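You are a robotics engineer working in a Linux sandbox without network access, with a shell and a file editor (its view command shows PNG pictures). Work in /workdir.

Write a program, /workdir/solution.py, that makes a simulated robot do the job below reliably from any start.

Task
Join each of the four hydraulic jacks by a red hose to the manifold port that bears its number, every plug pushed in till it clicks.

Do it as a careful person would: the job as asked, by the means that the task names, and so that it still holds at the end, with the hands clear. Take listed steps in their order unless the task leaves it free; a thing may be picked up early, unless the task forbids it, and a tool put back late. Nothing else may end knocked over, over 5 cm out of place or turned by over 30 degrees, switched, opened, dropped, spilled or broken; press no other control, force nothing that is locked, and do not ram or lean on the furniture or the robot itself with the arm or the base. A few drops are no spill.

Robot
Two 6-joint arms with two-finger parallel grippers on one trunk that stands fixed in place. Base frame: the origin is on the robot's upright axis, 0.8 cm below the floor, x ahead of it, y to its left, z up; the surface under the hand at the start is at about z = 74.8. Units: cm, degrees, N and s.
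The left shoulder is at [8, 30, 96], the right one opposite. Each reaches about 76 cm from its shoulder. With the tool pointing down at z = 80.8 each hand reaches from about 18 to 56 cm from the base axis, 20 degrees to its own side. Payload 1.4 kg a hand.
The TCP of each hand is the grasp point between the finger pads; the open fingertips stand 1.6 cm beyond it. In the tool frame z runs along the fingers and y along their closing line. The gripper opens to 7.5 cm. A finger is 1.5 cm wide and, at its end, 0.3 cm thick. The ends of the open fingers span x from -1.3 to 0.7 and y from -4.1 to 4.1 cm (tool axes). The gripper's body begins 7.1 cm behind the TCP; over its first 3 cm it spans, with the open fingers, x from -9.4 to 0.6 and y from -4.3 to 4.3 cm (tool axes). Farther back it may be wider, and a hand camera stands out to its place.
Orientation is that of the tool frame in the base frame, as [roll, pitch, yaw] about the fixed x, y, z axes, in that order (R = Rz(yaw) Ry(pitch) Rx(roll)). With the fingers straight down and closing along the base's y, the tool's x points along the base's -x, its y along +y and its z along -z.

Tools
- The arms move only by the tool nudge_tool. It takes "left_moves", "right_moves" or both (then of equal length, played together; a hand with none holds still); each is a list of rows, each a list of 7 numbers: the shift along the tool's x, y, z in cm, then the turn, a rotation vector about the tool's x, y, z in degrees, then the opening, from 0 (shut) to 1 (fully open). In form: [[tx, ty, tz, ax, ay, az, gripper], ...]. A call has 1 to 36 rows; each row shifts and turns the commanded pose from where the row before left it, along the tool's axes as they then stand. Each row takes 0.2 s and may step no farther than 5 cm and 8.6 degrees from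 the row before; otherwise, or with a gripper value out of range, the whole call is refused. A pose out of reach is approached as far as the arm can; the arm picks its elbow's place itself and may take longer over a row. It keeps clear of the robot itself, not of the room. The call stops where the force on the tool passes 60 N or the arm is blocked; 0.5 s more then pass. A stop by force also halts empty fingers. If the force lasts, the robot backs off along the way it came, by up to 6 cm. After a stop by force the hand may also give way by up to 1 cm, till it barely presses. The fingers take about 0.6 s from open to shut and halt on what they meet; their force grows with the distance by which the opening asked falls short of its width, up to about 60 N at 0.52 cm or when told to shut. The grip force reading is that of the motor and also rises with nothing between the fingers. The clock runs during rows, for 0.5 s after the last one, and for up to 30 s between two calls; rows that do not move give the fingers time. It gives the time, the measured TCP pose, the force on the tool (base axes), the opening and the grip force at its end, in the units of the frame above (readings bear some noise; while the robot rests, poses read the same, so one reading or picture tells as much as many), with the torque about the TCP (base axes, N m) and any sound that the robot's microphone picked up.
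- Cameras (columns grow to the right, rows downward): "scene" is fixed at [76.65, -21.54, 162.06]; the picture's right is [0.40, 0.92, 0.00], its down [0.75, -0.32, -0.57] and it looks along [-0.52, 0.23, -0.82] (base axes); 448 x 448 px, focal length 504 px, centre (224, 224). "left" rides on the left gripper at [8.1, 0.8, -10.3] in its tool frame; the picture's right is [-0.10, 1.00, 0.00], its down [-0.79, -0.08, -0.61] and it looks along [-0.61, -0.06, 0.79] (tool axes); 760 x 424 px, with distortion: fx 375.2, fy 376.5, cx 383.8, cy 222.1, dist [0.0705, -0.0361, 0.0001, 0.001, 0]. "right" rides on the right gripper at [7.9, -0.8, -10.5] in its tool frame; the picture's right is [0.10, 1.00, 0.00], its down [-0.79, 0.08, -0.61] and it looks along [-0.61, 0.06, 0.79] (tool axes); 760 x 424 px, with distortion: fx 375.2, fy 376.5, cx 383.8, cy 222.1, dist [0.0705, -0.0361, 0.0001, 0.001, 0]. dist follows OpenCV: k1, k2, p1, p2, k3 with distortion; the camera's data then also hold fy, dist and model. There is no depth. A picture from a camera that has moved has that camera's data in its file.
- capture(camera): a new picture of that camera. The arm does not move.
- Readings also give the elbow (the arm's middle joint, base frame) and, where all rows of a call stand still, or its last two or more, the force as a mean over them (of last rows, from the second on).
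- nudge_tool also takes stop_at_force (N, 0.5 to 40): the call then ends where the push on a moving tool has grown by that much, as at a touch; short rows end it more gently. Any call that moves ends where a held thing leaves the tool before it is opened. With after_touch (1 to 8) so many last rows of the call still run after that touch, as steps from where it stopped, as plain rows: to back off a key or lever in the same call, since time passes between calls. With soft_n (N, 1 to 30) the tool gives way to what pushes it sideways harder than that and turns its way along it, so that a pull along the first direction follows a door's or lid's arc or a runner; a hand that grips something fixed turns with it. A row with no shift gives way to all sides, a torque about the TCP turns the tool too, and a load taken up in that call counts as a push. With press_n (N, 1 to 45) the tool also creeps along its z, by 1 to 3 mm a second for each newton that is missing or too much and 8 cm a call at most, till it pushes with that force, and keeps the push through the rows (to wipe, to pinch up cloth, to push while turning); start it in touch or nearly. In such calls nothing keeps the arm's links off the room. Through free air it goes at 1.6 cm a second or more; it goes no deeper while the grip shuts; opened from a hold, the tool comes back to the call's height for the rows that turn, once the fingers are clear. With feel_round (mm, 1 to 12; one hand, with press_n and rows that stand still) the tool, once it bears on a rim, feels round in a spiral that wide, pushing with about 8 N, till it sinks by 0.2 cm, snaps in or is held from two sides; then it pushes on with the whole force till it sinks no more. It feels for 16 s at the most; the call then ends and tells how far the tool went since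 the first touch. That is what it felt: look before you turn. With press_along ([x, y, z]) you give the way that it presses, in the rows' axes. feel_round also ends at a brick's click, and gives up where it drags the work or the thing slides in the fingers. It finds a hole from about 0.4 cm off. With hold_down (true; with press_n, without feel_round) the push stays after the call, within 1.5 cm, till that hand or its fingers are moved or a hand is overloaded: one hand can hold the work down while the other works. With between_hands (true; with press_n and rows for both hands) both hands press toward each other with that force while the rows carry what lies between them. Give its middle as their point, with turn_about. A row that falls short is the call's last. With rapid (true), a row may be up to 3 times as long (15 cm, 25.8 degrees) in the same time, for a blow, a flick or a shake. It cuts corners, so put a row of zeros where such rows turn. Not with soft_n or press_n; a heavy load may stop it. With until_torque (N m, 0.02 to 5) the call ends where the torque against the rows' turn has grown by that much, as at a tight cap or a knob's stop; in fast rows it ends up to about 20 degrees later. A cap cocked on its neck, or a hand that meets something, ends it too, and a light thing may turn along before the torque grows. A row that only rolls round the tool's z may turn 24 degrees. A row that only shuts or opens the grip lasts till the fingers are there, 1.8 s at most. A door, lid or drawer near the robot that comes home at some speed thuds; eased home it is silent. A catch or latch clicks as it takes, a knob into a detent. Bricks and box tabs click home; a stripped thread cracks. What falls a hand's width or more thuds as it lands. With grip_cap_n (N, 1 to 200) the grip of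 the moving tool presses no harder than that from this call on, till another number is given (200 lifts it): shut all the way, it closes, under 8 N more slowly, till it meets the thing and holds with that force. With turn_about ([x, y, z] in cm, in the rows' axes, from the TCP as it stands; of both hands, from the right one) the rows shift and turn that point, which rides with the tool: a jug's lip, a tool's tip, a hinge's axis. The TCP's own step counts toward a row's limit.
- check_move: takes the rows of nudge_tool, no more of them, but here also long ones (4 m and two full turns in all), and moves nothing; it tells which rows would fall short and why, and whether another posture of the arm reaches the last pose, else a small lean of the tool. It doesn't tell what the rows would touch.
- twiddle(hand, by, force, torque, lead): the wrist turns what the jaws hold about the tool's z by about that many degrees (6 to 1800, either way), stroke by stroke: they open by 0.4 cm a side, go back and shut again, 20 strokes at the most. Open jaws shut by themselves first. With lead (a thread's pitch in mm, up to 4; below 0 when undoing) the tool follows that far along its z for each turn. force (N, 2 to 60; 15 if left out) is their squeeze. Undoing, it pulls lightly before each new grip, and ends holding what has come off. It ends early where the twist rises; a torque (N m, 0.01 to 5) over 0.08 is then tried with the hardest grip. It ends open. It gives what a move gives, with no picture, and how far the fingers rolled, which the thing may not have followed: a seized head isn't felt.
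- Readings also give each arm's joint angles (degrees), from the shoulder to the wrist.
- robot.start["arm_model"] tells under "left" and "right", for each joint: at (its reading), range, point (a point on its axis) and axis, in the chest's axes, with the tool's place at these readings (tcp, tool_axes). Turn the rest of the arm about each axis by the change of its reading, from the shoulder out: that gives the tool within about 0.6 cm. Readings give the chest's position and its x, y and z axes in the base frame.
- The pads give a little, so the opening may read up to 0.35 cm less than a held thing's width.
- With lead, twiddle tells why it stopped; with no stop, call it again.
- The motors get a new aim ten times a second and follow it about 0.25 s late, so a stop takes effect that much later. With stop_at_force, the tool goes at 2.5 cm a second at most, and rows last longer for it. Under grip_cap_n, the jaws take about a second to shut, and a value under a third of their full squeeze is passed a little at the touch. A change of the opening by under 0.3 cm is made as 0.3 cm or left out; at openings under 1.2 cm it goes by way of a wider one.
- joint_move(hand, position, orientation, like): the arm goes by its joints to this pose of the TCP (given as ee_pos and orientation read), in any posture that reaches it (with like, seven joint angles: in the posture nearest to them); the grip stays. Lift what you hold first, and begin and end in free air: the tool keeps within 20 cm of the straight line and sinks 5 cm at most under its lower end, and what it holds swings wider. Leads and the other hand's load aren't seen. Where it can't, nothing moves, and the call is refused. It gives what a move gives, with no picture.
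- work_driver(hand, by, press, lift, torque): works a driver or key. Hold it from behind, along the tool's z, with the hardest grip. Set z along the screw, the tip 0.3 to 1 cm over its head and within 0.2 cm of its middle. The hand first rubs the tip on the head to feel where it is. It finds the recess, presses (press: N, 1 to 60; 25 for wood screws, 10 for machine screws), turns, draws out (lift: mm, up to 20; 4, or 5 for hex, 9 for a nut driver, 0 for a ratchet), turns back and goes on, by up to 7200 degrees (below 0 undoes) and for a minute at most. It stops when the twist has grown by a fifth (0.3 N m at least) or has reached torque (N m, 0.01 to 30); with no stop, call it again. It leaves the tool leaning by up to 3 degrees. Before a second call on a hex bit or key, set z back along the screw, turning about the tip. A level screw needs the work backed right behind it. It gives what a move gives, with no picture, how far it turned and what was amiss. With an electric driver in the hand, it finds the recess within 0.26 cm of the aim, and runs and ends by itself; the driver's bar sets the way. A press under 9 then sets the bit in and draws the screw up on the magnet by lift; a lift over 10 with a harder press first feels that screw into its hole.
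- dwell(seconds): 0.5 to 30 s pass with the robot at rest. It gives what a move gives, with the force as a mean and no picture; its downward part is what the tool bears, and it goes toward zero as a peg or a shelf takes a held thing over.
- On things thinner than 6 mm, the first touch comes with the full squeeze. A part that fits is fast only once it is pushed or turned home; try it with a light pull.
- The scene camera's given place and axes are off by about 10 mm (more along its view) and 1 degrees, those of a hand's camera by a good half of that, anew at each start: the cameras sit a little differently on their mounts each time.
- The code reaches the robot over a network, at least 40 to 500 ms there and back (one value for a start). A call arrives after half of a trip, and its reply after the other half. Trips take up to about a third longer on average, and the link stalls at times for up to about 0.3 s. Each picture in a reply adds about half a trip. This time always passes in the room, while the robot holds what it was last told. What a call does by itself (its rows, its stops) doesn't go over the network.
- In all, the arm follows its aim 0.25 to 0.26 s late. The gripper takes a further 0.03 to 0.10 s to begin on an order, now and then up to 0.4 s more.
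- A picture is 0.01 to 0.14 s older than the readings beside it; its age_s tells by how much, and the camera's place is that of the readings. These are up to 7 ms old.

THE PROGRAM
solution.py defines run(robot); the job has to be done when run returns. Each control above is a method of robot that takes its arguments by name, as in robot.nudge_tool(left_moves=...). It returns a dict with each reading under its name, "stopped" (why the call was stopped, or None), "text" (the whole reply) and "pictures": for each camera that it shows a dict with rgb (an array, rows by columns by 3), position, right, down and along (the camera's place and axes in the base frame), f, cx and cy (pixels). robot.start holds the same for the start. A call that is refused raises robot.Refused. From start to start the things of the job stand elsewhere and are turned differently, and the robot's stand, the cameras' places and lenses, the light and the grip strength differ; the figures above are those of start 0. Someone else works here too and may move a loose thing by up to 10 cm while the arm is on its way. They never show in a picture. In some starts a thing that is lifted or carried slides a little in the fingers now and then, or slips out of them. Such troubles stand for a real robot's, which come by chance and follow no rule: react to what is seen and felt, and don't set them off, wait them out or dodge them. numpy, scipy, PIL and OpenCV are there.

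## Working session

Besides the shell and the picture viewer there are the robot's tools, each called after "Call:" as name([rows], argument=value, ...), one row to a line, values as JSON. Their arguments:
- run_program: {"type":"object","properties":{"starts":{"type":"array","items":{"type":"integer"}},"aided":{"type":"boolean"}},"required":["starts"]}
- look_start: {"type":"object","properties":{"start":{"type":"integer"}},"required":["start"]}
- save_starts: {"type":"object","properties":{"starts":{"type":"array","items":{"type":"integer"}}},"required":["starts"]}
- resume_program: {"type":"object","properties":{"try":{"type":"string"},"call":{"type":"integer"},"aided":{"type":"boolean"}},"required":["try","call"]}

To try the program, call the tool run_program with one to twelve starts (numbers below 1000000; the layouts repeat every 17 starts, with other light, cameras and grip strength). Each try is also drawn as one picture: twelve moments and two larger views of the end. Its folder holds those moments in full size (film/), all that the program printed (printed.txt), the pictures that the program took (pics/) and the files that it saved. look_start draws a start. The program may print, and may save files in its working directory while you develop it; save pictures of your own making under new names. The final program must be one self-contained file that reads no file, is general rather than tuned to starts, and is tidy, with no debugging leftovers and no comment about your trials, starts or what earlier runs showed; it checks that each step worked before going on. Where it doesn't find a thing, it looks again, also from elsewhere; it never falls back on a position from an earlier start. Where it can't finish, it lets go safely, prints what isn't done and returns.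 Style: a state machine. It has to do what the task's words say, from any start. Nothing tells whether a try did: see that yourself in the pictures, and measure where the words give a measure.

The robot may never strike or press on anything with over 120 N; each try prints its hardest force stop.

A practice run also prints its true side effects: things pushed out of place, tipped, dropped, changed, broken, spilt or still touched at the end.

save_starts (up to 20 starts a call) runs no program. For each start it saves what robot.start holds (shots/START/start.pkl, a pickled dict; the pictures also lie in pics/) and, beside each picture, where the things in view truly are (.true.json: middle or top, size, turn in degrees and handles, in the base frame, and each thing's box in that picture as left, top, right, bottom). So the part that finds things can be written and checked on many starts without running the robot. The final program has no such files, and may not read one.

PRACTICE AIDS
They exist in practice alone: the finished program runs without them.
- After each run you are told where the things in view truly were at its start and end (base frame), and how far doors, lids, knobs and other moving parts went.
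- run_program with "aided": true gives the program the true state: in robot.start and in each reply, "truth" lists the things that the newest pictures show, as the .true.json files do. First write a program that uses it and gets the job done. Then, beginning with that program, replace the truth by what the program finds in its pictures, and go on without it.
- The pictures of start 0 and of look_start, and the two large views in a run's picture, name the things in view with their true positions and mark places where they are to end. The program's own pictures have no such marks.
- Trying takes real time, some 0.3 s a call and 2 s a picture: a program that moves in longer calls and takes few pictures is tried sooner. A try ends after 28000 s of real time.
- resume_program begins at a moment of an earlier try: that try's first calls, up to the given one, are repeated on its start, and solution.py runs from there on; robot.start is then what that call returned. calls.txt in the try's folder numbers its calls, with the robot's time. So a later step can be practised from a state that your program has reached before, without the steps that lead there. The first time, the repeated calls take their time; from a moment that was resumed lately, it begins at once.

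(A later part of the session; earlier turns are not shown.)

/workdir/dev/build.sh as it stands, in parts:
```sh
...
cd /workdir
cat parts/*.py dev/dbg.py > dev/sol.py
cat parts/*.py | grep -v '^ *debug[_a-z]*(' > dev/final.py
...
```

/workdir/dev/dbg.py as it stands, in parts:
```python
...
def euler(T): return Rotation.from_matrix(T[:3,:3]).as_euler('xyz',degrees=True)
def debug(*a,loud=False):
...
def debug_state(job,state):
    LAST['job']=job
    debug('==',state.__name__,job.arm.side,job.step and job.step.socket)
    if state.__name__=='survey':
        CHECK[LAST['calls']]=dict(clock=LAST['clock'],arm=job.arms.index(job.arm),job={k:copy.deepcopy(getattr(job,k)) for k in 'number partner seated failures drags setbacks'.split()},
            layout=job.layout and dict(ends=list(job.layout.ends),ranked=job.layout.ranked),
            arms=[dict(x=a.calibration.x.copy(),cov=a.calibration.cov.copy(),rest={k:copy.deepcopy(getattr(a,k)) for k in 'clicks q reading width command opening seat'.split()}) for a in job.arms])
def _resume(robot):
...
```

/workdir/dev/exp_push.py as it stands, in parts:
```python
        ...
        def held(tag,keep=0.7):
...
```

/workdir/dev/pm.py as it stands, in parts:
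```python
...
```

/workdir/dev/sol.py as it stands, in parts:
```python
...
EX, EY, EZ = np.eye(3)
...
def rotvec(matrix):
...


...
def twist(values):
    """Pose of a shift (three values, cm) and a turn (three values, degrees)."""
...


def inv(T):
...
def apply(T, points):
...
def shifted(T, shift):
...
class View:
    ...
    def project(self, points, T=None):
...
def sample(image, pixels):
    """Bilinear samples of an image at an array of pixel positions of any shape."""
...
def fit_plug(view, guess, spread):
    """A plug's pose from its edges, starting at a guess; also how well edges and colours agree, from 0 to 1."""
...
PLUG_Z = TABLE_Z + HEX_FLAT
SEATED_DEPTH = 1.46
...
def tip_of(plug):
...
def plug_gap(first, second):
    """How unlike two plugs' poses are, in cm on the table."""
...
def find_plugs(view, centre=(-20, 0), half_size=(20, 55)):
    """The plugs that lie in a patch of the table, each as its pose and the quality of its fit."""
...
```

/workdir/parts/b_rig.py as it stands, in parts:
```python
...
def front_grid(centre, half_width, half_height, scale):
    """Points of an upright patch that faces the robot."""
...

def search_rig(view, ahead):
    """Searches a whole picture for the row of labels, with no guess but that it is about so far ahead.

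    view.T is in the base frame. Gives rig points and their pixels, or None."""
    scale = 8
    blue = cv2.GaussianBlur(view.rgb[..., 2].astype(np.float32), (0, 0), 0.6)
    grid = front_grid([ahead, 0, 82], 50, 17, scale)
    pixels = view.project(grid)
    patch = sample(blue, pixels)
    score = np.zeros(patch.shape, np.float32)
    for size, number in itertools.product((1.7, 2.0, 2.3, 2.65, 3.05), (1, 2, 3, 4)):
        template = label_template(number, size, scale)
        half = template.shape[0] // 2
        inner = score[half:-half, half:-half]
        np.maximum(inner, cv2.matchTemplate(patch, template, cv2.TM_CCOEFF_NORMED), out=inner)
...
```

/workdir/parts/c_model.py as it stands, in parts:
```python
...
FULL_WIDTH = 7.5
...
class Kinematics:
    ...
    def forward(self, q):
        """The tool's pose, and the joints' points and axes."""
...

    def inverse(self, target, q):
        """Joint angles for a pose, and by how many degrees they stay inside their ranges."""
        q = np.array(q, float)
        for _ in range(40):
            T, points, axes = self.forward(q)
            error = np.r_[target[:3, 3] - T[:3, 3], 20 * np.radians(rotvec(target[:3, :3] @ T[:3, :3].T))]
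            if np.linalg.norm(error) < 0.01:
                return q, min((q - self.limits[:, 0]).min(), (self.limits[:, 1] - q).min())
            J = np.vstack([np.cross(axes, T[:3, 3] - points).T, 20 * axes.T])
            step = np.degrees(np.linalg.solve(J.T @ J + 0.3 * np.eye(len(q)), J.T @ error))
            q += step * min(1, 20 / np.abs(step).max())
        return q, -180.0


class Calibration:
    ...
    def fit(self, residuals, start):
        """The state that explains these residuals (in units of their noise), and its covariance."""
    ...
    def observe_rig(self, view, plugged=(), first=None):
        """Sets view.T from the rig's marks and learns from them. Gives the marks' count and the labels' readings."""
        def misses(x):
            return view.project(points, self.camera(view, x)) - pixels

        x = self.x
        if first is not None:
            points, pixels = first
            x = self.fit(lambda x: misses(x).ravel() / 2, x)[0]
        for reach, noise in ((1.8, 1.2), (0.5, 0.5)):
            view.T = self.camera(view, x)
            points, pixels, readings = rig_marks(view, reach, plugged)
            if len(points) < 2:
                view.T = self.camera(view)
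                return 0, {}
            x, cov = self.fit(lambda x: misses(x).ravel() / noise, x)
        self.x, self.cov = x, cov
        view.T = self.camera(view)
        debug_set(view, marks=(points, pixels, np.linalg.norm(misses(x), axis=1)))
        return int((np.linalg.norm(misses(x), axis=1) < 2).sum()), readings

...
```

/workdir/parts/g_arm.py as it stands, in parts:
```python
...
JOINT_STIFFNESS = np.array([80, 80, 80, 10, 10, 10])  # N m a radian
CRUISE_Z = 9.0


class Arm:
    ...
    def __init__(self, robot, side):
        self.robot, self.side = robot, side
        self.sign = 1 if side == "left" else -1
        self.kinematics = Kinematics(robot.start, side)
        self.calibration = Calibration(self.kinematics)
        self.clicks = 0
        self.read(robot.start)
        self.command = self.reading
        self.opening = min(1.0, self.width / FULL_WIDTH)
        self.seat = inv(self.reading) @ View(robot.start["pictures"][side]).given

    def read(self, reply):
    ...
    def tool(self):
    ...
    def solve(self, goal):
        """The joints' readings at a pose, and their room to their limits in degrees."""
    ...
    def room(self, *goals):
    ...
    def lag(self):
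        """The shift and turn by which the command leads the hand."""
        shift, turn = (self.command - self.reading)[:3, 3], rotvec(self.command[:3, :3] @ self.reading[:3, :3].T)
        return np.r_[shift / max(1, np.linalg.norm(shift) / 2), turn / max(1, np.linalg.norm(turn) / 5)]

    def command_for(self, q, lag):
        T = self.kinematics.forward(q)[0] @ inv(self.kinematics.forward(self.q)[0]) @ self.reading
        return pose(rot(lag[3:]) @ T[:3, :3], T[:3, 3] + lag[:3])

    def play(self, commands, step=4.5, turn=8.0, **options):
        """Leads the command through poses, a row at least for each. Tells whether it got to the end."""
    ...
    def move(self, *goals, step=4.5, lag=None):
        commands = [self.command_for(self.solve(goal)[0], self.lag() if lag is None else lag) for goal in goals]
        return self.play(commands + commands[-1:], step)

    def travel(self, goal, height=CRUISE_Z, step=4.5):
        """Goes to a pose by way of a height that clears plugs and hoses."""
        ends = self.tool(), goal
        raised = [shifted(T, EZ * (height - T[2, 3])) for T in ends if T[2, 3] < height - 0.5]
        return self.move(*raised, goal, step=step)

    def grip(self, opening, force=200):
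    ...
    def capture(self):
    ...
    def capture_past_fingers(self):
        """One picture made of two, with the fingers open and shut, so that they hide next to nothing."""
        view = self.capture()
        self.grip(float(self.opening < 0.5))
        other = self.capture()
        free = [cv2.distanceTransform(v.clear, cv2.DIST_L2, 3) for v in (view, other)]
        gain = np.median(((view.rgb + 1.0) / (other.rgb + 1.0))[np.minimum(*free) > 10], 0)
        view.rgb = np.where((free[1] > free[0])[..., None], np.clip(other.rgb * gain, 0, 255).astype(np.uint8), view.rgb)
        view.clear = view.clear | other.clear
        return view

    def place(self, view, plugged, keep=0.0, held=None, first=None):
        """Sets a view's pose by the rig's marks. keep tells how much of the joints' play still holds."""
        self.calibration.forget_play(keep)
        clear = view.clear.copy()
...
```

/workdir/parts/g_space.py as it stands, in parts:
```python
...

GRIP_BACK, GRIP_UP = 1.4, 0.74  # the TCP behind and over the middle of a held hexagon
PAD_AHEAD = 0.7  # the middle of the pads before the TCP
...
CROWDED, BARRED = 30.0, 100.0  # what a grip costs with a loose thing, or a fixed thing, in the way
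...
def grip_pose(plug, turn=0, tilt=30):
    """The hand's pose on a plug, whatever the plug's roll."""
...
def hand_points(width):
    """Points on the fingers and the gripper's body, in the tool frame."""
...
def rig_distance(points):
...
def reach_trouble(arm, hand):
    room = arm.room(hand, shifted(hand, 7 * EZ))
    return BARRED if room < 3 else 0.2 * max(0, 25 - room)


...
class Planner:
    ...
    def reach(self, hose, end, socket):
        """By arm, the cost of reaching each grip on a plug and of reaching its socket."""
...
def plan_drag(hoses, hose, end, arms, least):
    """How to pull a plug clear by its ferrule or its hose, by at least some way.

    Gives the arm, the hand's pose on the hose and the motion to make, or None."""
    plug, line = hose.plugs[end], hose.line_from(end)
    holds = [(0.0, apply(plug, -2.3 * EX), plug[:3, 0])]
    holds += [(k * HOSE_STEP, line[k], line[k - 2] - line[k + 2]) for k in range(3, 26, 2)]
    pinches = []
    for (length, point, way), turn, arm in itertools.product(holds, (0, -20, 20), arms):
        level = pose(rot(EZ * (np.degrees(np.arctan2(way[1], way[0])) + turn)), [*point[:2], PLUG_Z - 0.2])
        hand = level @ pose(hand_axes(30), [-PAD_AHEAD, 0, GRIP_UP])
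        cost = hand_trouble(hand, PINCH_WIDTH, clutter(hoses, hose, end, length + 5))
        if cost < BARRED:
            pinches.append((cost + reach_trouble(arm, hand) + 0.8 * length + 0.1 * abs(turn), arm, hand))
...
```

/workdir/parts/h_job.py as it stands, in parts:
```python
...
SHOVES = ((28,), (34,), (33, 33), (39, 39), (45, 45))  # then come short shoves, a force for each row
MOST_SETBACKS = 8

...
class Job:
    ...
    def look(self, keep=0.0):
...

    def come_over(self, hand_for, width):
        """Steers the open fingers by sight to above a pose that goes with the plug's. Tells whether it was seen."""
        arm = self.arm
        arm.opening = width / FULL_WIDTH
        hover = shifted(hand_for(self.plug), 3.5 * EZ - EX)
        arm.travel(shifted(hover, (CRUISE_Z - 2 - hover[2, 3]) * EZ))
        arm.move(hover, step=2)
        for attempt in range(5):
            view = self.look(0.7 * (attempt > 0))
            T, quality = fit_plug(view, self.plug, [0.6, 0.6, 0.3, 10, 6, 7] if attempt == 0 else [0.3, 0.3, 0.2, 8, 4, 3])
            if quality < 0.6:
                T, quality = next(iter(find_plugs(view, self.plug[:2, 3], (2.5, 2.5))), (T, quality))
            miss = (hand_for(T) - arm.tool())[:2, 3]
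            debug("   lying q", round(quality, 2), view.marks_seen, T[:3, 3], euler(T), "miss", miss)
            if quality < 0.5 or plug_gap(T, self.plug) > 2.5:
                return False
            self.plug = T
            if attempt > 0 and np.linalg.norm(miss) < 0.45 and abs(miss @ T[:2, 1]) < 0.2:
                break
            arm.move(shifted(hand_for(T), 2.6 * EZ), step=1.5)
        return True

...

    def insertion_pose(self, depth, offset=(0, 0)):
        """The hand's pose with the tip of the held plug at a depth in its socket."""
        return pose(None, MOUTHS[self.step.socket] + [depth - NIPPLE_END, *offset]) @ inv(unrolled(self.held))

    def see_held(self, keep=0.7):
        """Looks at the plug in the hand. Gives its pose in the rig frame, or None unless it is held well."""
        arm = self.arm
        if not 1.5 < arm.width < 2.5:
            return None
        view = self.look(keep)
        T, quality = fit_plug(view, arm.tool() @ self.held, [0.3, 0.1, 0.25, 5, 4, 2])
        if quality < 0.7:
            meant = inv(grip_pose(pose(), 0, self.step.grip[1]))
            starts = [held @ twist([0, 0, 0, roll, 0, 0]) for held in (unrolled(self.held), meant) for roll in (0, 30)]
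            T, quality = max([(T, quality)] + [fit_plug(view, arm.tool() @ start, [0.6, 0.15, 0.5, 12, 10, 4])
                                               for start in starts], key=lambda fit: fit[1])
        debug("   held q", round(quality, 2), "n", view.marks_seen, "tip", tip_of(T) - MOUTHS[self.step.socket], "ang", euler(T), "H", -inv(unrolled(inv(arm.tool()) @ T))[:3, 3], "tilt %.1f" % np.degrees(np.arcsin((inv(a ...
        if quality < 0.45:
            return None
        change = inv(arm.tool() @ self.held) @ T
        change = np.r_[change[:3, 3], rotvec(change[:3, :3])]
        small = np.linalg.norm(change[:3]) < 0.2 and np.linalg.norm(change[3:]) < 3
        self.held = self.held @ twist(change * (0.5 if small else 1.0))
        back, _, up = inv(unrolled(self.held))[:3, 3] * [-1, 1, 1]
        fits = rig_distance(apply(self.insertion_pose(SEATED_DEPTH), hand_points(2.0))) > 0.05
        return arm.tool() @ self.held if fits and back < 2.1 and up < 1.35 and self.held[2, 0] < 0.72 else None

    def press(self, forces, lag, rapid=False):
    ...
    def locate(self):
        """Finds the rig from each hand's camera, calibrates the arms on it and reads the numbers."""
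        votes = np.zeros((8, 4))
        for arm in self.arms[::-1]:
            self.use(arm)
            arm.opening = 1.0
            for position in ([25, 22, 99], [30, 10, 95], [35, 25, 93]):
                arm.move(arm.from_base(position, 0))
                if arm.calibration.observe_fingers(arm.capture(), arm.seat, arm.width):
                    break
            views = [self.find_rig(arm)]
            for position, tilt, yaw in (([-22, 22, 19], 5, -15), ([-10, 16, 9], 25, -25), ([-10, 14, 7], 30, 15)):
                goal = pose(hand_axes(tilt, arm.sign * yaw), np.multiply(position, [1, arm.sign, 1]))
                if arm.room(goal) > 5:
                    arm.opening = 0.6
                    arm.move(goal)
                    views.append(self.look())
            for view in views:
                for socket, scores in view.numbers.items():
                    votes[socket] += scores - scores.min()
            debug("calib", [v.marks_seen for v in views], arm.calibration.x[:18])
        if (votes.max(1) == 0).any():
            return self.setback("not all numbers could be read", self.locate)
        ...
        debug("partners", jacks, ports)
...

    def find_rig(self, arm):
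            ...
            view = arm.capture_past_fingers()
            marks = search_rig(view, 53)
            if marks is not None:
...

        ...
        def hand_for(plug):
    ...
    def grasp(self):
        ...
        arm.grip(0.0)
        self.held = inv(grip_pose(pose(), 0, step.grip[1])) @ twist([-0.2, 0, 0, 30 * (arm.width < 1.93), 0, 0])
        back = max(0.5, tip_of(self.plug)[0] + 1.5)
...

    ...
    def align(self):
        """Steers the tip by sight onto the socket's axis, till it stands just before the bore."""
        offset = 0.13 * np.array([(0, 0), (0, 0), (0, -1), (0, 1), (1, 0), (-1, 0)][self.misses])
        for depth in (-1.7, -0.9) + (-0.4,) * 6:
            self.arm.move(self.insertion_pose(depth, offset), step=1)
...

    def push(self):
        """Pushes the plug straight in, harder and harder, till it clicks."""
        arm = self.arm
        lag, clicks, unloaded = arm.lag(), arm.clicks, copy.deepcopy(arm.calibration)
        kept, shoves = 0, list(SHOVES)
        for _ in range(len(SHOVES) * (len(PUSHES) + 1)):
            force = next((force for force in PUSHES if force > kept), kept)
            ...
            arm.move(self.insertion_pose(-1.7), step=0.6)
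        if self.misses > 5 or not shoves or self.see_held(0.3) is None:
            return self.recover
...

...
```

```bash
cd /workdir && cp -r parts old/parts_017 && python - <<'E'
import re
def sub(path,old,new,n=1):
    s=open(path).read(); assert s.count(old)==n,(path,old,s.count(old)); open(path,'w').write(s.replace(old,new))
c='parts/c_model.py'
sub(c,'''    def inverse(self, target, q):
        """Joint angles for a pose, and by how many degrees they stay inside their ranges."""
        q = np.array(q, float)
        for _ in range(40):
            T, points, axes = self.forward(q)
            error = np.r_[target[:3, 3] - T[:3, 3], 20 * np.radians(rotvec(target[:3, :3] @ T[:3, :3].T))]
            if np.linalg.norm(error) < 0.01:
                return q, min((q - self.limits[:, 0]).min(), (self.limits[:, 1] - q).min())
            J = np.vstack([np.cross(axes, T[:3, 3] - points).T, 20 * axes.T])
            step = np.degrees(np.linalg.solve(J.T @ J + 0.3 * np.eye(len(q)), J.T @ error))
            q += step * min(1, 20 / np.abs(step).max())
        return q, -180.0
''','''    def toward(self, target, q):
        """The joints' step from some angles toward a pose, and how far off that pose is."""
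        T, points, axes = self.forward(q)
        error = np.r_[target[:3, 3] - T[:3, 3], 20 * np.radians(rotvec(target[:3, :3] @ T[:3, :3].T))]
        J = np.vstack([np.cross(axes, T[:3, 3] - points).T, 20 * axes.T])
        return np.degrees(np.linalg.solve(J.T @ J + 0.3 * np.eye(len(q)), J.T @ error)), np.linalg.norm(error)

    def inverse(self, target, q):
        """Joint angles for a pose, and by how many degrees they stay inside their ranges."""
        q = np.array(q, float)
        for _ in range(40):
            step, gap = self.toward(target, q)
            if gap < 0.01:
                return q, min((q - self.limits[:, 0]).min(), (self.limits[:, 1] - q).min())
            q += step * min(1, 20 / np.abs(step).max())
        return q, -180.0
''')
sub(c,"            if len(points) < 2:\n","            if len(points) < 2 and not readings:\n")
g='parts/g_arm.py'
sub(g,"CRUISE_Z = 9.0\n","JOINT_SLACK = np.array([0.1, 0.42, 0.2, 0.2, 0.22, 0.15])  # degrees by which friction holds a joint back\nCRUISE_Z = 9.0\n")
sub(g,'''        self.command = self.reading
        self.opening =''','''        self.command, self.slack = self.reading, np.zeros(6)
        self.adrift = False  # after a stop the command is not known till the hand is free again
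        self.opening =''')
sub(g,'''        """The shift and turn by which the command leads the hand."""
        shift, turn = (self.command - self.reading)[:3, 3], rotvec(self.command[:3, :3] @ self.reading[:3, :3].T)
''','''        """The shift and turn by which the command leads the hand, beyond the joints' slack."""
        rest = self.command_for(self.q)
        shift, turn = (self.command - rest)[:3, 3], rotvec(self.command[:3, :3] @ rest[:3, :3].T)
''')
sub(g,'''    def command_for(self, q, lag):
        T = self.kinematics.forward(q)[0] @''','''    def command_for(self, q, lag=(0,) * 6):
        T = self.kinematics.forward(q + self.slack)[0] @''')
sub(g,'''                self.command = self.reading
                return False''','''                self.command, self.adrift = self.reading, True
                return False''')
sub(g,'''        commands = [self.command_for(self.solve(goal)[0], self.lag() if lag is None else lag) for goal in goals]
        return self.play(commands + commands[-1:], step)
''','''        """Leads the hand through poses, taking up the slack of each joint that turns back."""
        commands, lag = [], self.lag() if lag is None else lag
        for before, goal in zip((self.tool(), *goals), goals):
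            q = self.solve(goal)[0]
            back = self.kinematics.toward(self.kinematics.forward(q)[0] @ inv(goal) @ before, q)[0]
            self.slack = np.clip(self.slack - 4 * back, -JOINT_SLACK, JOINT_SLACK)
            commands.append(self.command_for(q, lag))
        arrived = self.play(commands + commands[-1:], step)
        if arrived and self.adrift:
            self.command = self.command_for(self.q)
        return arrived
''')
sub(g,'''        return self.move(*raised, goal, step=step)
''','''        self.adrift = not self.move(*raised, goal, step=step)
''')
sub(g,'''        other = self.capture()
        free = [cv2.distanceTransform(v.clear, cv2.DIST_L2, 3) for v in (view, other)]
        gain = np.median(((view.rgb + 1.0) / (other.rgb + 1.0))[np.minimum(*free) > 10], 0)
        view.rgb = np.where((free[1] > free[0])[..., None], np.clip(other.rgb * gain, 0, 255).astype(np.uint8), view.rgb)
        view.clear = view.clear | other.clear
''','''        other = self.capture()
        rays = view.rays(np.indices(view.clear.shape)[::-1].reshape(2, -1).T).reshape(view.rgb.shape)
        same = other.project(view.T[:3, 3] + rays * (view.T[2, 3] - TOP_HEIGHT) / np.maximum(-rays[..., 2:], 0.3))
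        rgb, clear = sample(other.rgb, same), sample(other.clear, same)
        free = [cv2.distanceTransform(mask, cv2.DIST_L2, 3) for mask in (view.clear, clear)]
        gain = np.median(((view.rgb + 1.0) / (rgb + 1.0))[np.minimum(*free) > 10], 0)
        filled = free[0] < np.minimum(free[1], 12)
        view.rgb = np.where(filled[..., None], np.clip(rgb * gain, 0, 255).astype(np.uint8), view.rgb)
        view.clear = view.clear | clear
''')
sub(g,"CRUISE_Z = 9.0\n","CRUISE_Z = 9.0\nTOP_HEIGHT = 75.0  # of the table in the base frame, roughly\n")
s='parts/g_space.py'
sub(s,"GRIP_BACK, GRIP_UP = 1.4, 0.74","GRIP_BACK, GRIP_UP = 1.5, 0.74")
sub(s,"apply(plug, -2.3 * EX), plug[:3, 0])]","apply(plug, -2.6 * EX), plug[:3, 0])]")
sub(s,"    return BARRED if room < 3 else 0.2 * max(0, 25 - room)","    return BARRED if room < 3 else 0.2 * max(0, 25 - room) + 0.3 * max(0, -arm.sign * hand[1, 3] - 3)")
h='parts/h_job.py'
a=open(h).read()
i,j=a.index("    def come_over("),a.index("    def insertion_pose(")
a=a[:i]+'''    def see_lying(self, near):
        """Looks at the chosen plug; near tells that it has just been seen from close by. Tells whether it shows."""
        view = self.look(0.7 * near)
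        T, quality = fit_plug(view, self.plug, [0.3, 0.3, 0.2, 8, 4, 3] if near else [0.6, 0.6, 0.3, 10, 6, 7])
        if quality < 0.7:
            T, quality = max([(T, quality)] + find_plugs(view, self.plug[:2, 3], (2.5, 2.5)), key=lambda fit: fit[1])
        debug("   lying q", round(quality, 2), view.marks_seen, T[:3, 3], euler(T))
        shows = quality > 0.66 and plug_gap(T, self.plug) < 2.5 and T[2, 3] > PLUG_Z - 0.6
        if shows:
            self.plug = T
        return shows

    def come_over(self, hand_for, width):
        """Steers the open fingers by sight to above a pose that goes with the plug's. Tells whether it was seen."""
        arm = self.arm
        arm.opening = width / FULL_WIDTH
        stands = [shifted(hand_for(self.plug), 3.5 * EZ - EX)]
        stands += [shifted(grip_pose(self.plug, *way), 9 * EZ - 2 * EX) for way in ((0, 5), (35, 15), (-35, 15))]
        for stand in stands:
            if arm.room(stand) > 2 and rig_distance(apply(stand, hand_points(width))) > 0.3:
                arm.travel(shifted(stand, (CRUISE_Z - 2 - stand[2, 3]) * EZ), CRUISE_Z - 2)
                arm.move(stand, step=2)
                if self.see_lying(False):
                    break
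        else:
            return False
        for attempt in range(4):
            arm.move(*[shifted(hand_for(self.plug), lift) for lift in [6 * EZ - EX] * (stand is not stands[0]) + [2.6 * EZ]], step=1.5)
            stand = stands[0]
            self.see_lying(True)
            miss = (hand_for(self.plug) - arm.tool())[:2, 3]
            debug("   miss", miss)
            if np.linalg.norm(miss) < 0.45 and abs(miss @ self.plug[:2, 1]) < 0.2:
                break
        return True

    def lower(self, goal):
        """Lowers the hand slowly. Tells whether it got there."""
        arm = self.arm
        if arm.move(shifted(goal, 0.5 * EZ), step=0.8):
            for _ in range(2):
                arm.move(goal, step=0.6)
                debug("   down", (arm.tool() - goal)[:3, 3])
                if np.linalg.norm((arm.tool() - goal)[:3, 3]) < 0.32:
                    break
        return np.linalg.norm((arm.tool() - goal)[:3, 3]) < 0.7

'''+a[j:]
open(h,'w').write(a)
sub(h,'''        for attempt in range(4):
            arm.move(*[shifted(hand_for(self.plug), lift) for lift in [6 * EZ - EX] * (stand is not stands[0]) + [2.6 * EZ]], step=1.5)
            stand = stands[0]
''','''        if stand is not stands[0]:
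            arm.move(shifted(hand_for(self.plug), 7 * EZ - EX))
        for _ in range(4):
            arm.move(shifted(hand_for(self.plug), 2.6 * EZ), step=1.5)
''')
sub(h,"(CRUISE_Z - 2 - stand[2, 3]) * EZ), CRUISE_Z - 2)","(CRUISE_Z - 2 - stand[2, 3]) * EZ))")
sub(h,'''        fits = rig_distance(apply(self.insertion_pose(SEATED_DEPTH), hand_points(2.0))) > 0.05
        return arm.tool() @ self.held if fits and back < 2.1 and up < 1.35 and self.held[2, 0] < 0.72 else None
''','''        tilt = np.degrees(np.arcsin(self.held[2, 0]))
        return arm.tool() @ self.held if 0.4 < back < 2.1 and up < 1.35 and 23 < tilt < 46 else None
''')
sub(h,"twist([-0.2, 0, 0, 30 * (arm.width < 1.93), 0, 0])","twist([-0.25, 0, 0, 30 * (arm.width < 1.93), 0, 0])")
sub(h,'''                if arm.room(goal) > 5:
                    arm.opening = 0.6
                    arm.move(goal)
                    views.append(self.look())
''','''                if arm.room(goal) > 5:
                    arm.move(goal)
                    view = arm.capture_past_fingers()
                    views.append(arm.place(view, self.seated, first=search_rig(view) if len(views) < 2 else None))
''')
sub(h,"search_rig(view, 53)","search_rig(view)")
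sub('parts/b_rig.py','''def search_rig(view, ahead):
    """Searches a whole picture for the row of labels, with no guess but that it is about so far ahead.
''','''def search_rig(view):
    """Searches a whole picture for the row of labels, with no guess but that it stands ahead, within reach.
''')
sub('parts/b_rig.py',"front_grid([ahead, 0, 82]","front_grid([53, 0, 82]")
sub(h,'''        offset = 0.13 * np.array([(0, 0), (0, 0), (0, -1), (0, 1), (1, 0), (-1, 0)][self.misses])
''','''        offset = AIMS[self.misses]
''')
sub(h,"MOST_SETBACKS = 8","AIMS = 0.13 * np.array([(0, 0), (0, 0), (0, -1), (0, 1), (1, 0), (-1, 0)])  # beside the bore's middle, miss by miss\nMOST_SETBACKS = 10")
sub(h,'''        kept, shoves = 0, list(SHOVES)
''','''        for depth in (0.35, 0.5, 0.5):
            arm.move(self.insertion_pose(depth, AIMS[self.misses]), step=0.4)
            plug = self.see_held()
            if plug is None or tip_of(plug)[0] > 0.25:
                break
        kept, shoves = 0, list(SHOVES)
''')
sub(h,'''"""Pushes the plug straight in, harder and harder, till it clicks."""''','''"""Slides the tip into the bore, then pushes the plug straight in, harder and harder, till it clicks."""''')
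sub(h,"self.misses > 5 or","self.misses == len(AIMS) or")
sub('dev/dbg.py',"'clicks q reading width command opening seat'","'clicks q reading width command opening seat slack adrift'")
E
bash dev/build.sh
```

```text
(no output)
```

Call:
run_program(starts=[5,12,1,2,3,4])

```text
start 5: the program ran to its end; ended at 754 s after 572 calls; force stops 0; side effects: none; picture: runs/019_start5/film.png
truly, at the start (base frame, cm): red hydraulic hose middle [27.2, 21.2, 75.5]; hose plug middle [32.0, 10.0, 75.9], turned -137.0 degrees; hose plug middle [38.9, 16.4, 75.9], turned -129.0 degrees; red hydraulic hose middle [33.0, 9.6, 75.5]; hose plug middle [44.5, 6.6, 75.9], turned -90.0 degrees; hose plug middle [44.5, 12.6, 75.9], turned -90.0 degrees; red hydraulic hose middle [29.7, -11.3, 75.5]; hose plug middle [42.6, -10.2, 75.9], turned -101.0 degrees; hose plug middle [37.7, -21.0, 75.9], turned -122.0 degrees; red hydraulic hose middle [28.6, -33.6, 75.5]; hose plug middle [37.4, -24.8, 75.9], turned -63.0 degrees; hose plug middle [41.2, -34.6, 75.9], turned -77.0 degrees; top plate middle [43.5, 34.5, 76.0], turned -91.0 degrees; filter candle middle [40.0, 47.3, 82.1], turned -91.0 degrees; filter candle middle [40.2, 52.9, 82.1], turned -91.0 degrees; candle holder middle [37.3, 50.1, 76.1], turned -91.0 degrees
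truly, at the end (base frame, cm): red hydraulic hose middle [39.2, 8.2, 78.3]; hose plug middle [49.0, -3.3, 79.7], turned -92.0 degrees; hose plug middle [49.4, 19.3, 79.8], turned -90.0 degrees; red hydraulic hose middle [37.8, 6.1, 78.5]; hose plug middle [49.0, 1.3, 79.7], turned -92.0 degrees; hose plug middle [49.3, 10.4, 79.7], turned -91.0 degrees; red hydraulic hose middle [37.5, -16.9, 77.6]; hose plug middle [48.7, -12.5, 79.7], turned -92.0 degrees; hose plug middle [48.6, -21.7, 79.7], turned -91.0 degrees; red hydraulic hose middle [38.9, -18.7, 78.6]; hose plug middle [48.8, -8.0, 79.7], turned -90.0 degrees; hose plug middle [48.4, -30.6, 79.7], turned -93.0 degrees; top plate middle [43.5, 34.5, 76.0], turned -91.0 degrees
415 SETBACK the plug was not held well
501 SETBACK a plug could not be pulled clear
540 SETBACK the fingers did not get down to the plug
579 SETBACK a plug could not be pulled clear
630 SETBACK a plug could not be pulled clear
All four jacks are joined to their ports.
754 2:34 1:34 7:28 4:28 6:34 3:28 0:34 5:19 views 193 real 960 cpu 116

start 12: the program ran to its end; ended at 557 s after 508 calls; force stops 0; side effects: none; picture: runs/019_start12/film.png
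truly, at the start (base frame, cm): red hydraulic hose middle [27.6, 24.4, 73.6]; hose plug middle [39.5, 24.6, 74.1], turned -74.0 degrees; hose plug middle [37.8, 30.4, 74.1], turned -74.0 degrees; red hydraulic hose middle [25.9, 15.7, 73.6]; hose plug middle [36.7, 10.9, 74.1], turned -99.0 degrees; hose plug middle [37.7, 16.8, 74.1], turned -99.0 degrees; red hydraulic hose middle [34.9, -10.0, 73.6]; hose plug middle [39.5, 0.8, 74.1], turned -40.0 degrees; hose plug middle [44.7, -2.9, 74.1], turned -37.0 degrees; red hydraulic hose middle [29.1, -21.2, 73.6]; hose plug middle [41.3, -18.3, 74.1], turned -93.0 degrees; hose plug middle [39.0, -28.7, 74.1], turned -111.0 degrees
truly, at the end (base frame, cm): red hydraulic hose middle [37.1, 17.1, 76.8]; hose plug middle [48.0, 6.7, 77.9], turned -86.0 degrees; hose plug middle [46.4, 29.3, 77.9], turned -85.0 degrees; red hydraulic hose middle [36.2, 14.9, 76.0]; hose plug middle [47.7, 11.3, 77.9], turned -86.0 degrees; hose plug middle [47.0, 20.3, 77.9], turned -86.0 degrees; red hydraulic hose middle [37.8, -7.9, 76.3]; hose plug middle [48.7, -2.5, 77.9], turned -86.0 degrees; hose plug middle [49.3, -11.6, 77.9], turned -86.0 degrees; red hydraulic hose middle [39.2, -10.1, 76.6]; hose plug middle [48.3, 2.0, 77.9], turned -85.0 degrees; hose plug middle [50.0, -20.5, 77.9], turned -87.0 degrees; gear wheel middle [23.2, 48.2, 73.8], turned -66.0 degrees; top plate middle [39.0, 43.8, 74.2], turned -86.0 degrees
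114 SETBACK the plug slipped out of the fingers
163 MISS 0
170 SETBACK the plug slipped out of the fingers
516 MISS 5
All four jacks are joined to their ports.
557 7:28 4:19 6:19 2:19 0:34 3:19 1:28 5:15m views 189 real 758 cpu 87

start 1: the program ran to its end; ended at 930 s after 698 calls; force stops 0; side effects: none; picture: runs/019_start1/film.png
truly, at the start (base frame, cm): red hydraulic hose middle [25.4, 26.1, 77.0]; hose plug middle [36.9, 27.3, 76.1], turned -59.0 degrees; hose plug middle [35.9, 31.0, 75.8], turned -75.0 degrees; red hydraulic hose middle [34.4, 19.5, 75.9]; hose plug middle [45.7, 15.4, 75.8], turned -96.0 degrees; hose plug middle [43.6, 18.0, 76.2], turned -117.0 degrees; red hydraulic hose middle [37.4, -0.9, 75.4]; hose plug middle [46.7, 6.4, 75.8], turned -67.0 degrees; hose plug middle [49.2, 0.8, 75.8], turned -67.0 degrees; red hydraulic hose middle [35.8, -25.5, 75.4]; hose plug middle [44.5, -17.3, 75.8], turned -61.0 degrees; hose plug middle [47.4, -22.6, 75.8], turned -61.0 degrees; top plate middle [40.6, 41.6, 76.0], turned -83.0 degrees; gear wheel middle [24.6, 45.2, 75.6], turned -63.0 degrees; filter candle middle [35.4, 53.7, 82.0], turned -83.0 degrees; candle holder middle [32.3, 56.2, 76.1], turned -83.0 degrees
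truly, at the end (base frame, cm): red hydraulic hose middle [37.5, 24.5, 78.7]; hose plug middle [47.7, 27.2, 76.2], turned -40.0 degrees; hose plug middle [48.6, 27.4, 79.7], turned -83.0 degrees; red hydraulic hose middle [39.7, 13.7, 77.6]; hose plug middle [50.8, 9.5, 79.7], turned -83.0 degrees; hose plug middle [49.7, 18.5, 79.7], turned -83.0 degrees; red hydraulic hose middle [40.4, -2.7, 76.8]; hose plug middle [51.9, 0.3, 79.7], turned -83.0 degrees; hose plug middle [51.2, -2.3, 75.9], turned -70.0 degrees; red hydraulic hose middle [41.9, -10.1, 78.0]; hose plug middle [52.4, -4.2, 79.6], turned -85.0 degrees; hose plug middle [53.5, -13.3, 79.6], turned -84.0 degrees; filter candle middle [29.9, 53.1, 82.0], turned -83.0 degrees; gear wheel middle [24.6, 45.2, 75.6], turned -63.0 degrees; filter candle middle [35.4, 53.7, 82.0], turned -83.0 degrees; filter candle middle [29.2, 58.6, 82.0], turned -83.0 degrees
293 SETBACK a plug could not be pulled clear
472 SETBACK a plug could not be pulled clear
561 SETBACK a plug could not be pulled clear
644 MISS 2
701 SETBACK a plug could not be pulled clear
736 SETBACK a plug could not be pulled clear
763 SETBACK a plug could not be pulled clear
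799 SETBACK a plug could not be pulled clear
824 SETBACK a plug could not be pulled clear
878 SETBACK a plug could not be pulled clear
904 SETBACK a plug could not be pulled clear
927 SETBACK a plug could not be pulled clear
Not done: a plug could not be pulled clear. Still without a plug: jack 3, port 2.
930 4:28 6:34 0:34 5:28 1:28 2:34m views 214 real 1192 cpu 197

start 2: the program ran to its end; ended at 543 s after 446 calls; force stops 0; side effects: none; picture: runs/019_start2/film.png
truly, at the start (base frame, cm): red hydraulic hose middle [35.3, 20.1, 74.7]; hose plug middle [46.4, 16.1, 75.2], turned -95.0 degrees; hose plug middle [47.0, 22.1, 75.2], turned -95.0 degrees; red hydraulic hose middle [30.8, -5.3, 74.7]; hose plug middle [42.7, -4.9, 75.2], turned -73.0 degrees; hose plug middle [40.9, 0.8, 75.2], turned -73.0 degrees; red hydraulic hose middle [30.8, -14.6, 74.7]; hose plug middle [43.1, -10.5, 75.2], turned -86.0 degrees; hose plug middle [40.7, -22.7, 75.2], turned -115.0 degrees; red hydraulic hose middle [31.7, -29.2, 74.7]; hose plug middle [42.4, -34.4, 75.2], turned -128.0 degrees; hose plug middle [40.0, -36.9, 75.2], turned -117.0 degrees; filter candle middle [39.1, 48.6, 81.3], turned -97.0 degrees; gear wheel middle [32.1, 42.2, 74.9], turned -77.0 degrees; filter candle middle [44.7, 47.9, 81.3], turned -97.0 degrees; top plate middle [46.9, 34.9, 75.3], turned -97.0 degrees
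truly, at the end (base frame, cm): red hydraulic hose middle [40.0, 9.2, 77.8]; hose plug middle [48.6, -3.2, 79.0], turned -99.0 degrees; hose plug middle [51.3, 19.2, 79.0], turned -96.0 degrees; red hydraulic hose middle [35.8, -15.7, 77.2]; hose plug middle [46.5, -21.4, 79.0], turned -97.0 degrees; hose plug middle [47.5, -12.4, 79.0], turned -96.0 degrees; red hydraulic hose middle [39.3, 6.8, 77.7]; hose plug middle [49.2, 1.3, 79.0], turned -98.0 degrees; hose plug middle [50.3, 10.3, 79.0], turned -95.0 degrees; red hydraulic hose middle [36.8, -18.0, 78.1]; hose plug middle [48.1, -7.9, 79.0], turned -96.0 degrees; hose plug middle [45.4, -30.4, 79.0], turned -98.0 degrees; gear wheel middle [32.1, 42.2, 74.9], turned -77.0 degrees; top plate middle [46.9, 34.9, 75.3], turned -97.0 degrees
200 SETBACK the plug was not held well
481 SETBACK a plug could not be pulled clear
All four jacks are joined to their ports.
543 0:28 2:15 7:28 3:28 1:28 6:28 5:19 4:15 views 154 real 710 cpu 92

start 3: the program ran to its end; ended at 576 s after 444 calls; force stops 0; side effects: none; picture: runs/019_start3/film.png
truly, at the start (base frame, cm): red hydraulic hose middle [27.9, 25.1, 75.5]; hose plug middle [38.6, 19.9, 75.9], turned -102.0 degrees; hose plug middle [39.8, 25.8, 75.9], turned -102.0 degrees; red hydraulic hose middle [28.4, 4.1, 75.5]; hose plug middle [34.2, -6.2, 75.9], turned -135.0 degrees; hose plug middle [38.7, -2.1, 75.9], turned -136.0 degrees; red hydraulic hose middle [36.9, -14.4, 75.5]; hose plug middle [49.1, -11.5, 75.9], turned -99.0 degrees; hose plug middle [47.2, -20.9, 75.9], turned -93.0 degrees; red hydraulic hose middle [37.7, -31.9, 75.5]; hose plug middle [48.5, -27.1, 75.9], turned -81.0 degrees; hose plug middle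 [49.5, -33.0, 75.9], turned -81.0 degrees; top plate middle [39.1, 36.9, 76.1], turned -83.0 degrees; gear wheel middle [23.0, 40.3, 75.7], turned -63.0 degrees; candle holder middle [30.7, 51.4, 76.2], turned -83.0 degrees
truly, at the end (base frame, cm): red hydraulic hose middle [38.7, 10.3, 78.8]; hose plug middle [50.2, 0.4, 79.8], turned -84.0 degrees; hose plug middle [47.3, 22.8, 79.8], turned -82.0 degrees; red hydraulic hose middle [37.8, 7.9, 78.1]; hose plug middle [49.6, 4.9, 79.7], turned -83.0 degrees; hose plug middle [48.5, 13.9, 79.8], turned -83.0 degrees; red hydraulic hose middle [40.9, -14.6, 78.0]; hose plug middle [51.4, -8.8, 79.8], turned -83.0 degrees; hose plug middle [52.6, -17.8, 79.8], turned -83.0 degrees; red hydraulic hose middle [42.3, -16.8, 78.8]; hose plug middle [50.8, -4.3, 79.8], turned -81.0 degrees; hose plug middle [53.8, -26.7, 79.8], turned -84.0 degrees; gear wheel middle [23.0, 40.3, 75.7], turned -63.0 degrees; top plate middle [39.1, 36.9, 76.1], turned -83.0 degrees
129 SETBACK the plug was not held well
451 SETBACK a plug could not be pulled clear
All four jacks are joined to their ports.
576 5:11 0:15 2:15 4:15 3:19 7:28 1:19 6:19 views 151 real 714 cpu 108

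start 4: the program ran to its end; ended at 465 s after 396 calls; force stops 0; side effects: none; picture: runs/019_start4/film.png
truly, at the start (base frame, cm): red hydraulic hose middle [28.1, 19.5, 74.1]; hose plug middle [39.9, 18.8, 74.6], turned -79.0 degrees; hose plug middle [38.8, 24.6, 74.6], turned -79.0 degrees; red hydraulic hose middle [27.5, 9.9, 74.1]; hose plug middle [38.9, 6.3, 74.6], turned -93.0 degrees; hose plug middle [39.2, 12.3, 74.6], turned -93.0 degrees; red hydraulic hose middle [30.3, -3.4, 74.1]; hose plug middle [42.2, -4.2, 74.6], turned -109.0 degrees; hose plug middle [40.2, -9.9, 74.6], turned -109.0 degrees; red hydraulic hose middle [28.7, -14.0, 74.1]; hose plug middle [40.2, -21.0, 74.6], turned -140.0 degrees; hose plug middle [26.2, -27.1, 74.6], turned -172.0 degrees; top plate middle [42.7, 41.7, 74.7], turned -92.0 degrees; gear wheel middle [27.4, 47.7, 74.3], turned -72.0 degrees
truly, at the end (base frame, cm): red hydraulic hose middle [37.8, 15.5, 77.4]; hose plug middle [47.6, 3.8, 78.4], turned -94.0 degrees; hose plug middle [48.3, 26.4, 78.4], turned -91.0 degrees; red hydraulic hose middle [36.6, 13.4, 76.8]; hose plug middle [47.7, 8.4, 78.4], turned -92.0 degrees; hose plug middle [48.1, 17.5, 78.5], turned -92.0 degrees; red hydraulic hose middle [35.9, -9.6, 76.7]; hose plug middle [47.3, -5.4, 78.4], turned -92.0 degrees; hose plug middle [47.0, -14.5, 78.4], turned -92.0 degrees; red hydraulic hose middle [37.0, -11.8, 77.5]; hose plug middle [47.5, -0.9, 78.4], turned -91.0 degrees; hose plug middle [46.6, -23.5, 78.4], turned -93.0 degrees; filter candle middle [33.9, 54.7, 80.8], turned -92.0 degrees; filter candle middle [39.5, 54.5, 80.8], turned -92.0 degrees; filter candle middle [34.1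, 60.3, 80.8], turned -92.0 degrees; top plate middle [42.7, 41.7, 74.7], turned -92.0 degrees
All four jacks are joined to their ports.
465 2:15 0:34 3:34 1:34 4:15 5:15 6:15 7:28 views 138 real 610 cpu 79
```

```bash
cd /workdir && python dev/lay.py 019_start1; grep -E "options|drag |pinched|SETBACK|!!" runs/019_start1/log.txt | grep -v "snap\|== drag\|pulled" | cut -c1-175
```

```text
   47 c42 v8 options [(4, 'r', 17, 0, (0, 30)), (0, 'l', 17, 3, (0, 30)), (7, 'r', 19, 0, (0, 30)), (6, 'r', 33, 0, (0, 30)), (5, 'l', 40, 2, (0, 30)), (1, 'l', 42, 2, (0, 30)
  108 c92 v26 options [(6, 'r', 36, 0, (0, 30)), (5, 'r', 36, 0, (0, 30)), (0, 'l', 36, 1, (0, 30)), (1, 'l', 42, 4, (0, 30)), (7, 'r', 59, 153, (12, 30)), (3, 'l', 66, 1, (0,
  168 c144 v45 options [(0, 'l', 69, 1, (0, 30)), (1, 'l', 75, 4, (0, 30)), (5, 'r', 83, 114, (-12, 30)), (7, 'r', 84, 153, (12, 30)), (3, 'l', 105, 1, (0, 30)), (2, 'l', 109,
  266 c213 v67 options [(5, 'r', 86, 117, (-12, 30)), (7, 'r', 87, 155, (0, 30)), (3, 'l', 74, 6, (0, 30)), (2, 'l', 147, 43, (-24, 30)), (1, 'l', 149, 174, (0, 36))]
  266 c213 v67 drag right [ -7.31 -11.95  -3.29] [180.  30. 168.] to [-8.31 -8.95 -3.29] [ 0.    0.   17.11]
  288 c224 v70    pinched 0.62
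  347 c256 v76 options [(5, 'r', 71, 1, (0, 30)), (7, 'r', 84, 153, (0, 30)), (1, 'l', 72, 3, (0, 30)), (3, 'l', 84, 173, (-24, 36)), (2, 'l', 112, 43, (-12, 30))]
  446 c323 v97 options [(7, 'r', 87, 159, (0, 30)), (1, 'l', 79, 3, (-12, 30)), (3, 'l', 87, 174, (-24, 36)), (2, 'l', 119, 43, (-24, 30))]
  455 c324 v97 drag right [-7.89 -6.04 -3.29] [-180.   30. -166.] to [-8.89  2.96 -3.29] [0.   0.   4.82]
  484 c347 v103 options [(1, 'l', 80, 4, (0, 30)), (7, 'r', 88, 160, (0, 30)), (3, 'l', 88, 173, (-24, 36)), (2, 'l', 118, 43, (-24, 30))]
  539 c396 v121 options [(3, 'l', 87, 168, (12, 30)), (7, 'r', 92, 160, (0, 30)), (2, 'l', 123, 41, (0, 30))]
  539 c396 v121 drag right [-7.91 -5.84 -3.29] [ 180.   30. -170.] to [-8.91  3.16 -3.29] [0. 0. 5.]
  599 c436 v131 options [(2, 'l', 85, 2, (0, 36)), (7, 'r', 89, 160, (0, 30)), (3, 'l', 90, 173, (-12, 36))]
  678 c518 v166 options [(7, 'r', 92, 161, (0, 36)), (3, 'l', 92, 174, (-12, 36))]
  683 c519 v166 drag right [-7.75 -5.86 -3.29] [ 180.   30. -170.] to [-8.75  1.64 -3.29] [0.  0.  3.1]
  713 c544 v173 options [(7, 'r', 92, 161, (0, 30)), (3, 'l', 92, 171, (-24, 36))]
  718 c545 v173 drag right [-8.91 -6.2  -3.29] [ 180.   30. -170.] to [-15.91 -10.7   -3.29] [  0.     0.   -28.39]
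  741 c565 v179 options [(7, 'r', 92, 161, (0, 30)), (3, 'l', 92, 174, (-12, 36))]
  741 c565 v179 drag right [-8.93 -6.3  -3.29] [-180.     30.   -159.51] to [-12.93   1.2   -3.29] [0.   0.   4.11]
  775 c588 v184 options [(7, 'r', 92, 163, (0, 30)), (3, 'l', 92, 170, (-24, 36))]
  781 c589 v184 drag right [-8.83 -6.25 -3.29] [-180.   30. -172.] to [-15.83 -10.75  -3.29] [  0.     0.   -27.87]
  804 c609 v190 options [(7, 'r', 92, 160, (-12, 30)), (3, 'l', 92, 156, (0, 30))]
  804 c609 v190 drag right [-8.1  -5.97 -3.29] [-180.   30. -168.] to [-15.1  -10.47  -3.29] [  0.     0.   -25.47]
  859 c649 v200 options [(7, 'r', 92, 160, (0, 30)), (3, 'l', 92, 174, (-12, 36))]
  859 c649 v200 drag right [-8.7  -6.14 -3.29] [-180.   30. -168.] to [-12.7    1.36  -3.29] [0.   0.   4.77]
  883 c665 v204 options [(7, 'r', 92, 162, (-12, 30)), (3, 'l', 92, 174, (-12, 36))]
  883 c665 v204 drag right [-7.95 -6.04 -3.29] [-180.   30. -168.] to [-14.95 -10.54  -3.29] [  0.     0.   -23.77]
  909 c685 v210 options [(7, 'r', 92, 161, (0, 30)), (3, 'l', 92, 174, (0, 36))]
  909 c685 v210 drag right [-10.16  -6.41  -3.29] [-180.   30. -168.] to [-17.16 -10.91  -3.29] [  0.     0.   -23.12]
```

View /workdir/v/show.png

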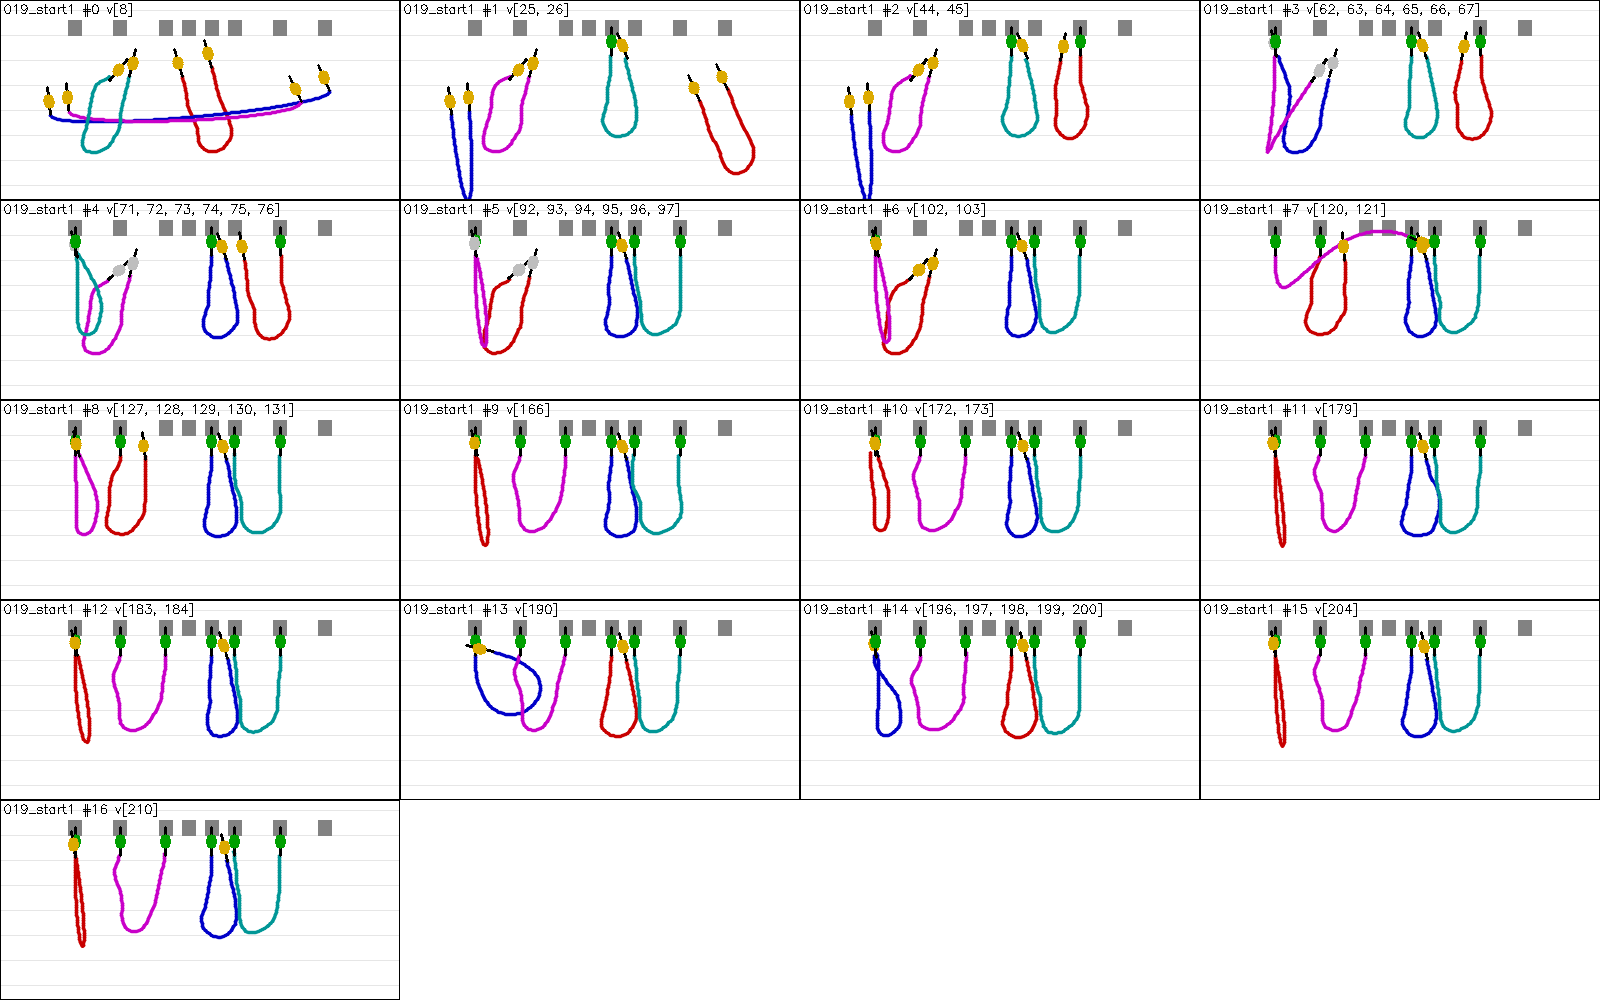

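```bash
cd /workdir && awk '$1>=446 && $1<=473' runs/019_start1/log.txt | cut -c1-170; awk '$1>=718 && $1<=737' runs/019_start1/log.txt | cut -c1-170; python dev/pm.py 019_start1:8 019_start1:101 019_start1:166 019_start1:177
```

```text
  446 c323 v97 survey left 12 missing 0 surplus 0 sure [0, 0, 1, 0, 1, 1] [7, 8]
  446 c323 v97 == choose left 5
  446 c323 v97 options [(7, 'r', 87, 159, (0, 30)), (1, 'l', 79, 3, (-12, 30)), (3, 'l', 87, 174, (-24, 36)), (2, 'l', 119, 43, (-24, 30))]
  446 c323 v97 chose [-2.17 -4.47 -3.79] 18 for 7
  446 c323 v97 == drag left 7
  455 c324 v97 drag right [-7.89 -6.04 -3.29] [-180.   30. -166.] to [-8.89  2.96 -3.29] [0.   0.   4.82]
  460 c327 v98    lying q 0.87 3 [-2.03 -4.34 -3.88] [ 9.36 -0.36 15.46]
  461 c329 v99    lying q 0.92 3 [-2.   -4.34 -3.9 ] [ 9.29  0.01 15.45]
  461 c329 v99    miss [ 0.75 -0.11]
  463 c331 v100    lying q 0.93 2 [-1.98 -4.34 -3.91] [ 9.36  0.12 15.31]
  463 c331 v100    miss [ 0.57 -0.08]
  464 c333 v101    lying q 0.89 2 [-1.95 -4.33 -3.92] [ 8.87  0.03 14.77]
  464 c333 v101    miss [ 0.38 -0.08]
  467 c335 v101    down [0.31 0.23 1.55]
  468 c336 v101    down [0.27 0.26 1.6 ]
  472 c338 v101 SETBACK a plug could not be pulled clear
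  472 c338 v101 == survey right 7
  718 c545 v173 drag right [-8.91 -6.2  -3.29] [ 180.   30. -170.] to [-15.91 -10.7   -3.29] [  0.     0.   -28.39]
  722 c548 v174    lying q 0.89 2 [-2.04 -4.43 -3.88] [ 9.2   0.21 14.01]
  724 c550 v175    lying q 0.95 1 [-2.03 -4.45 -3.86] [ 8.31  0.17 13.92]
  724 c550 v175    miss [ 0.77 -0.04]
  725 c552 v176    lying q 0.9 1 [-2.01 -4.46 -3.86] [ 9.08 -0.18 13.7 ]
  725 c552 v176    miss [0.65 0.08]
  727 c554 v177    lying q 0.92 1 [-2.   -4.47 -3.87] [ 8.83 -0.12 13.92]
  727 c554 v177    miss [0.46 0.07]
  728 c556 v178    lying q 0.95 2 [-2.03 -4.41 -3.87] [ 8.92 -0.   13.9 ]
  728 c556 v178    miss [-0.01  0.01]
  731 c558 v178    down [0.99 0.39 1.34]
  733 c559 v178    down [0.97 0.39 1.19]
  736 c561 v178 SETBACK a plug could not be pulled clear
  736 c561 v178 == survey right 7
```

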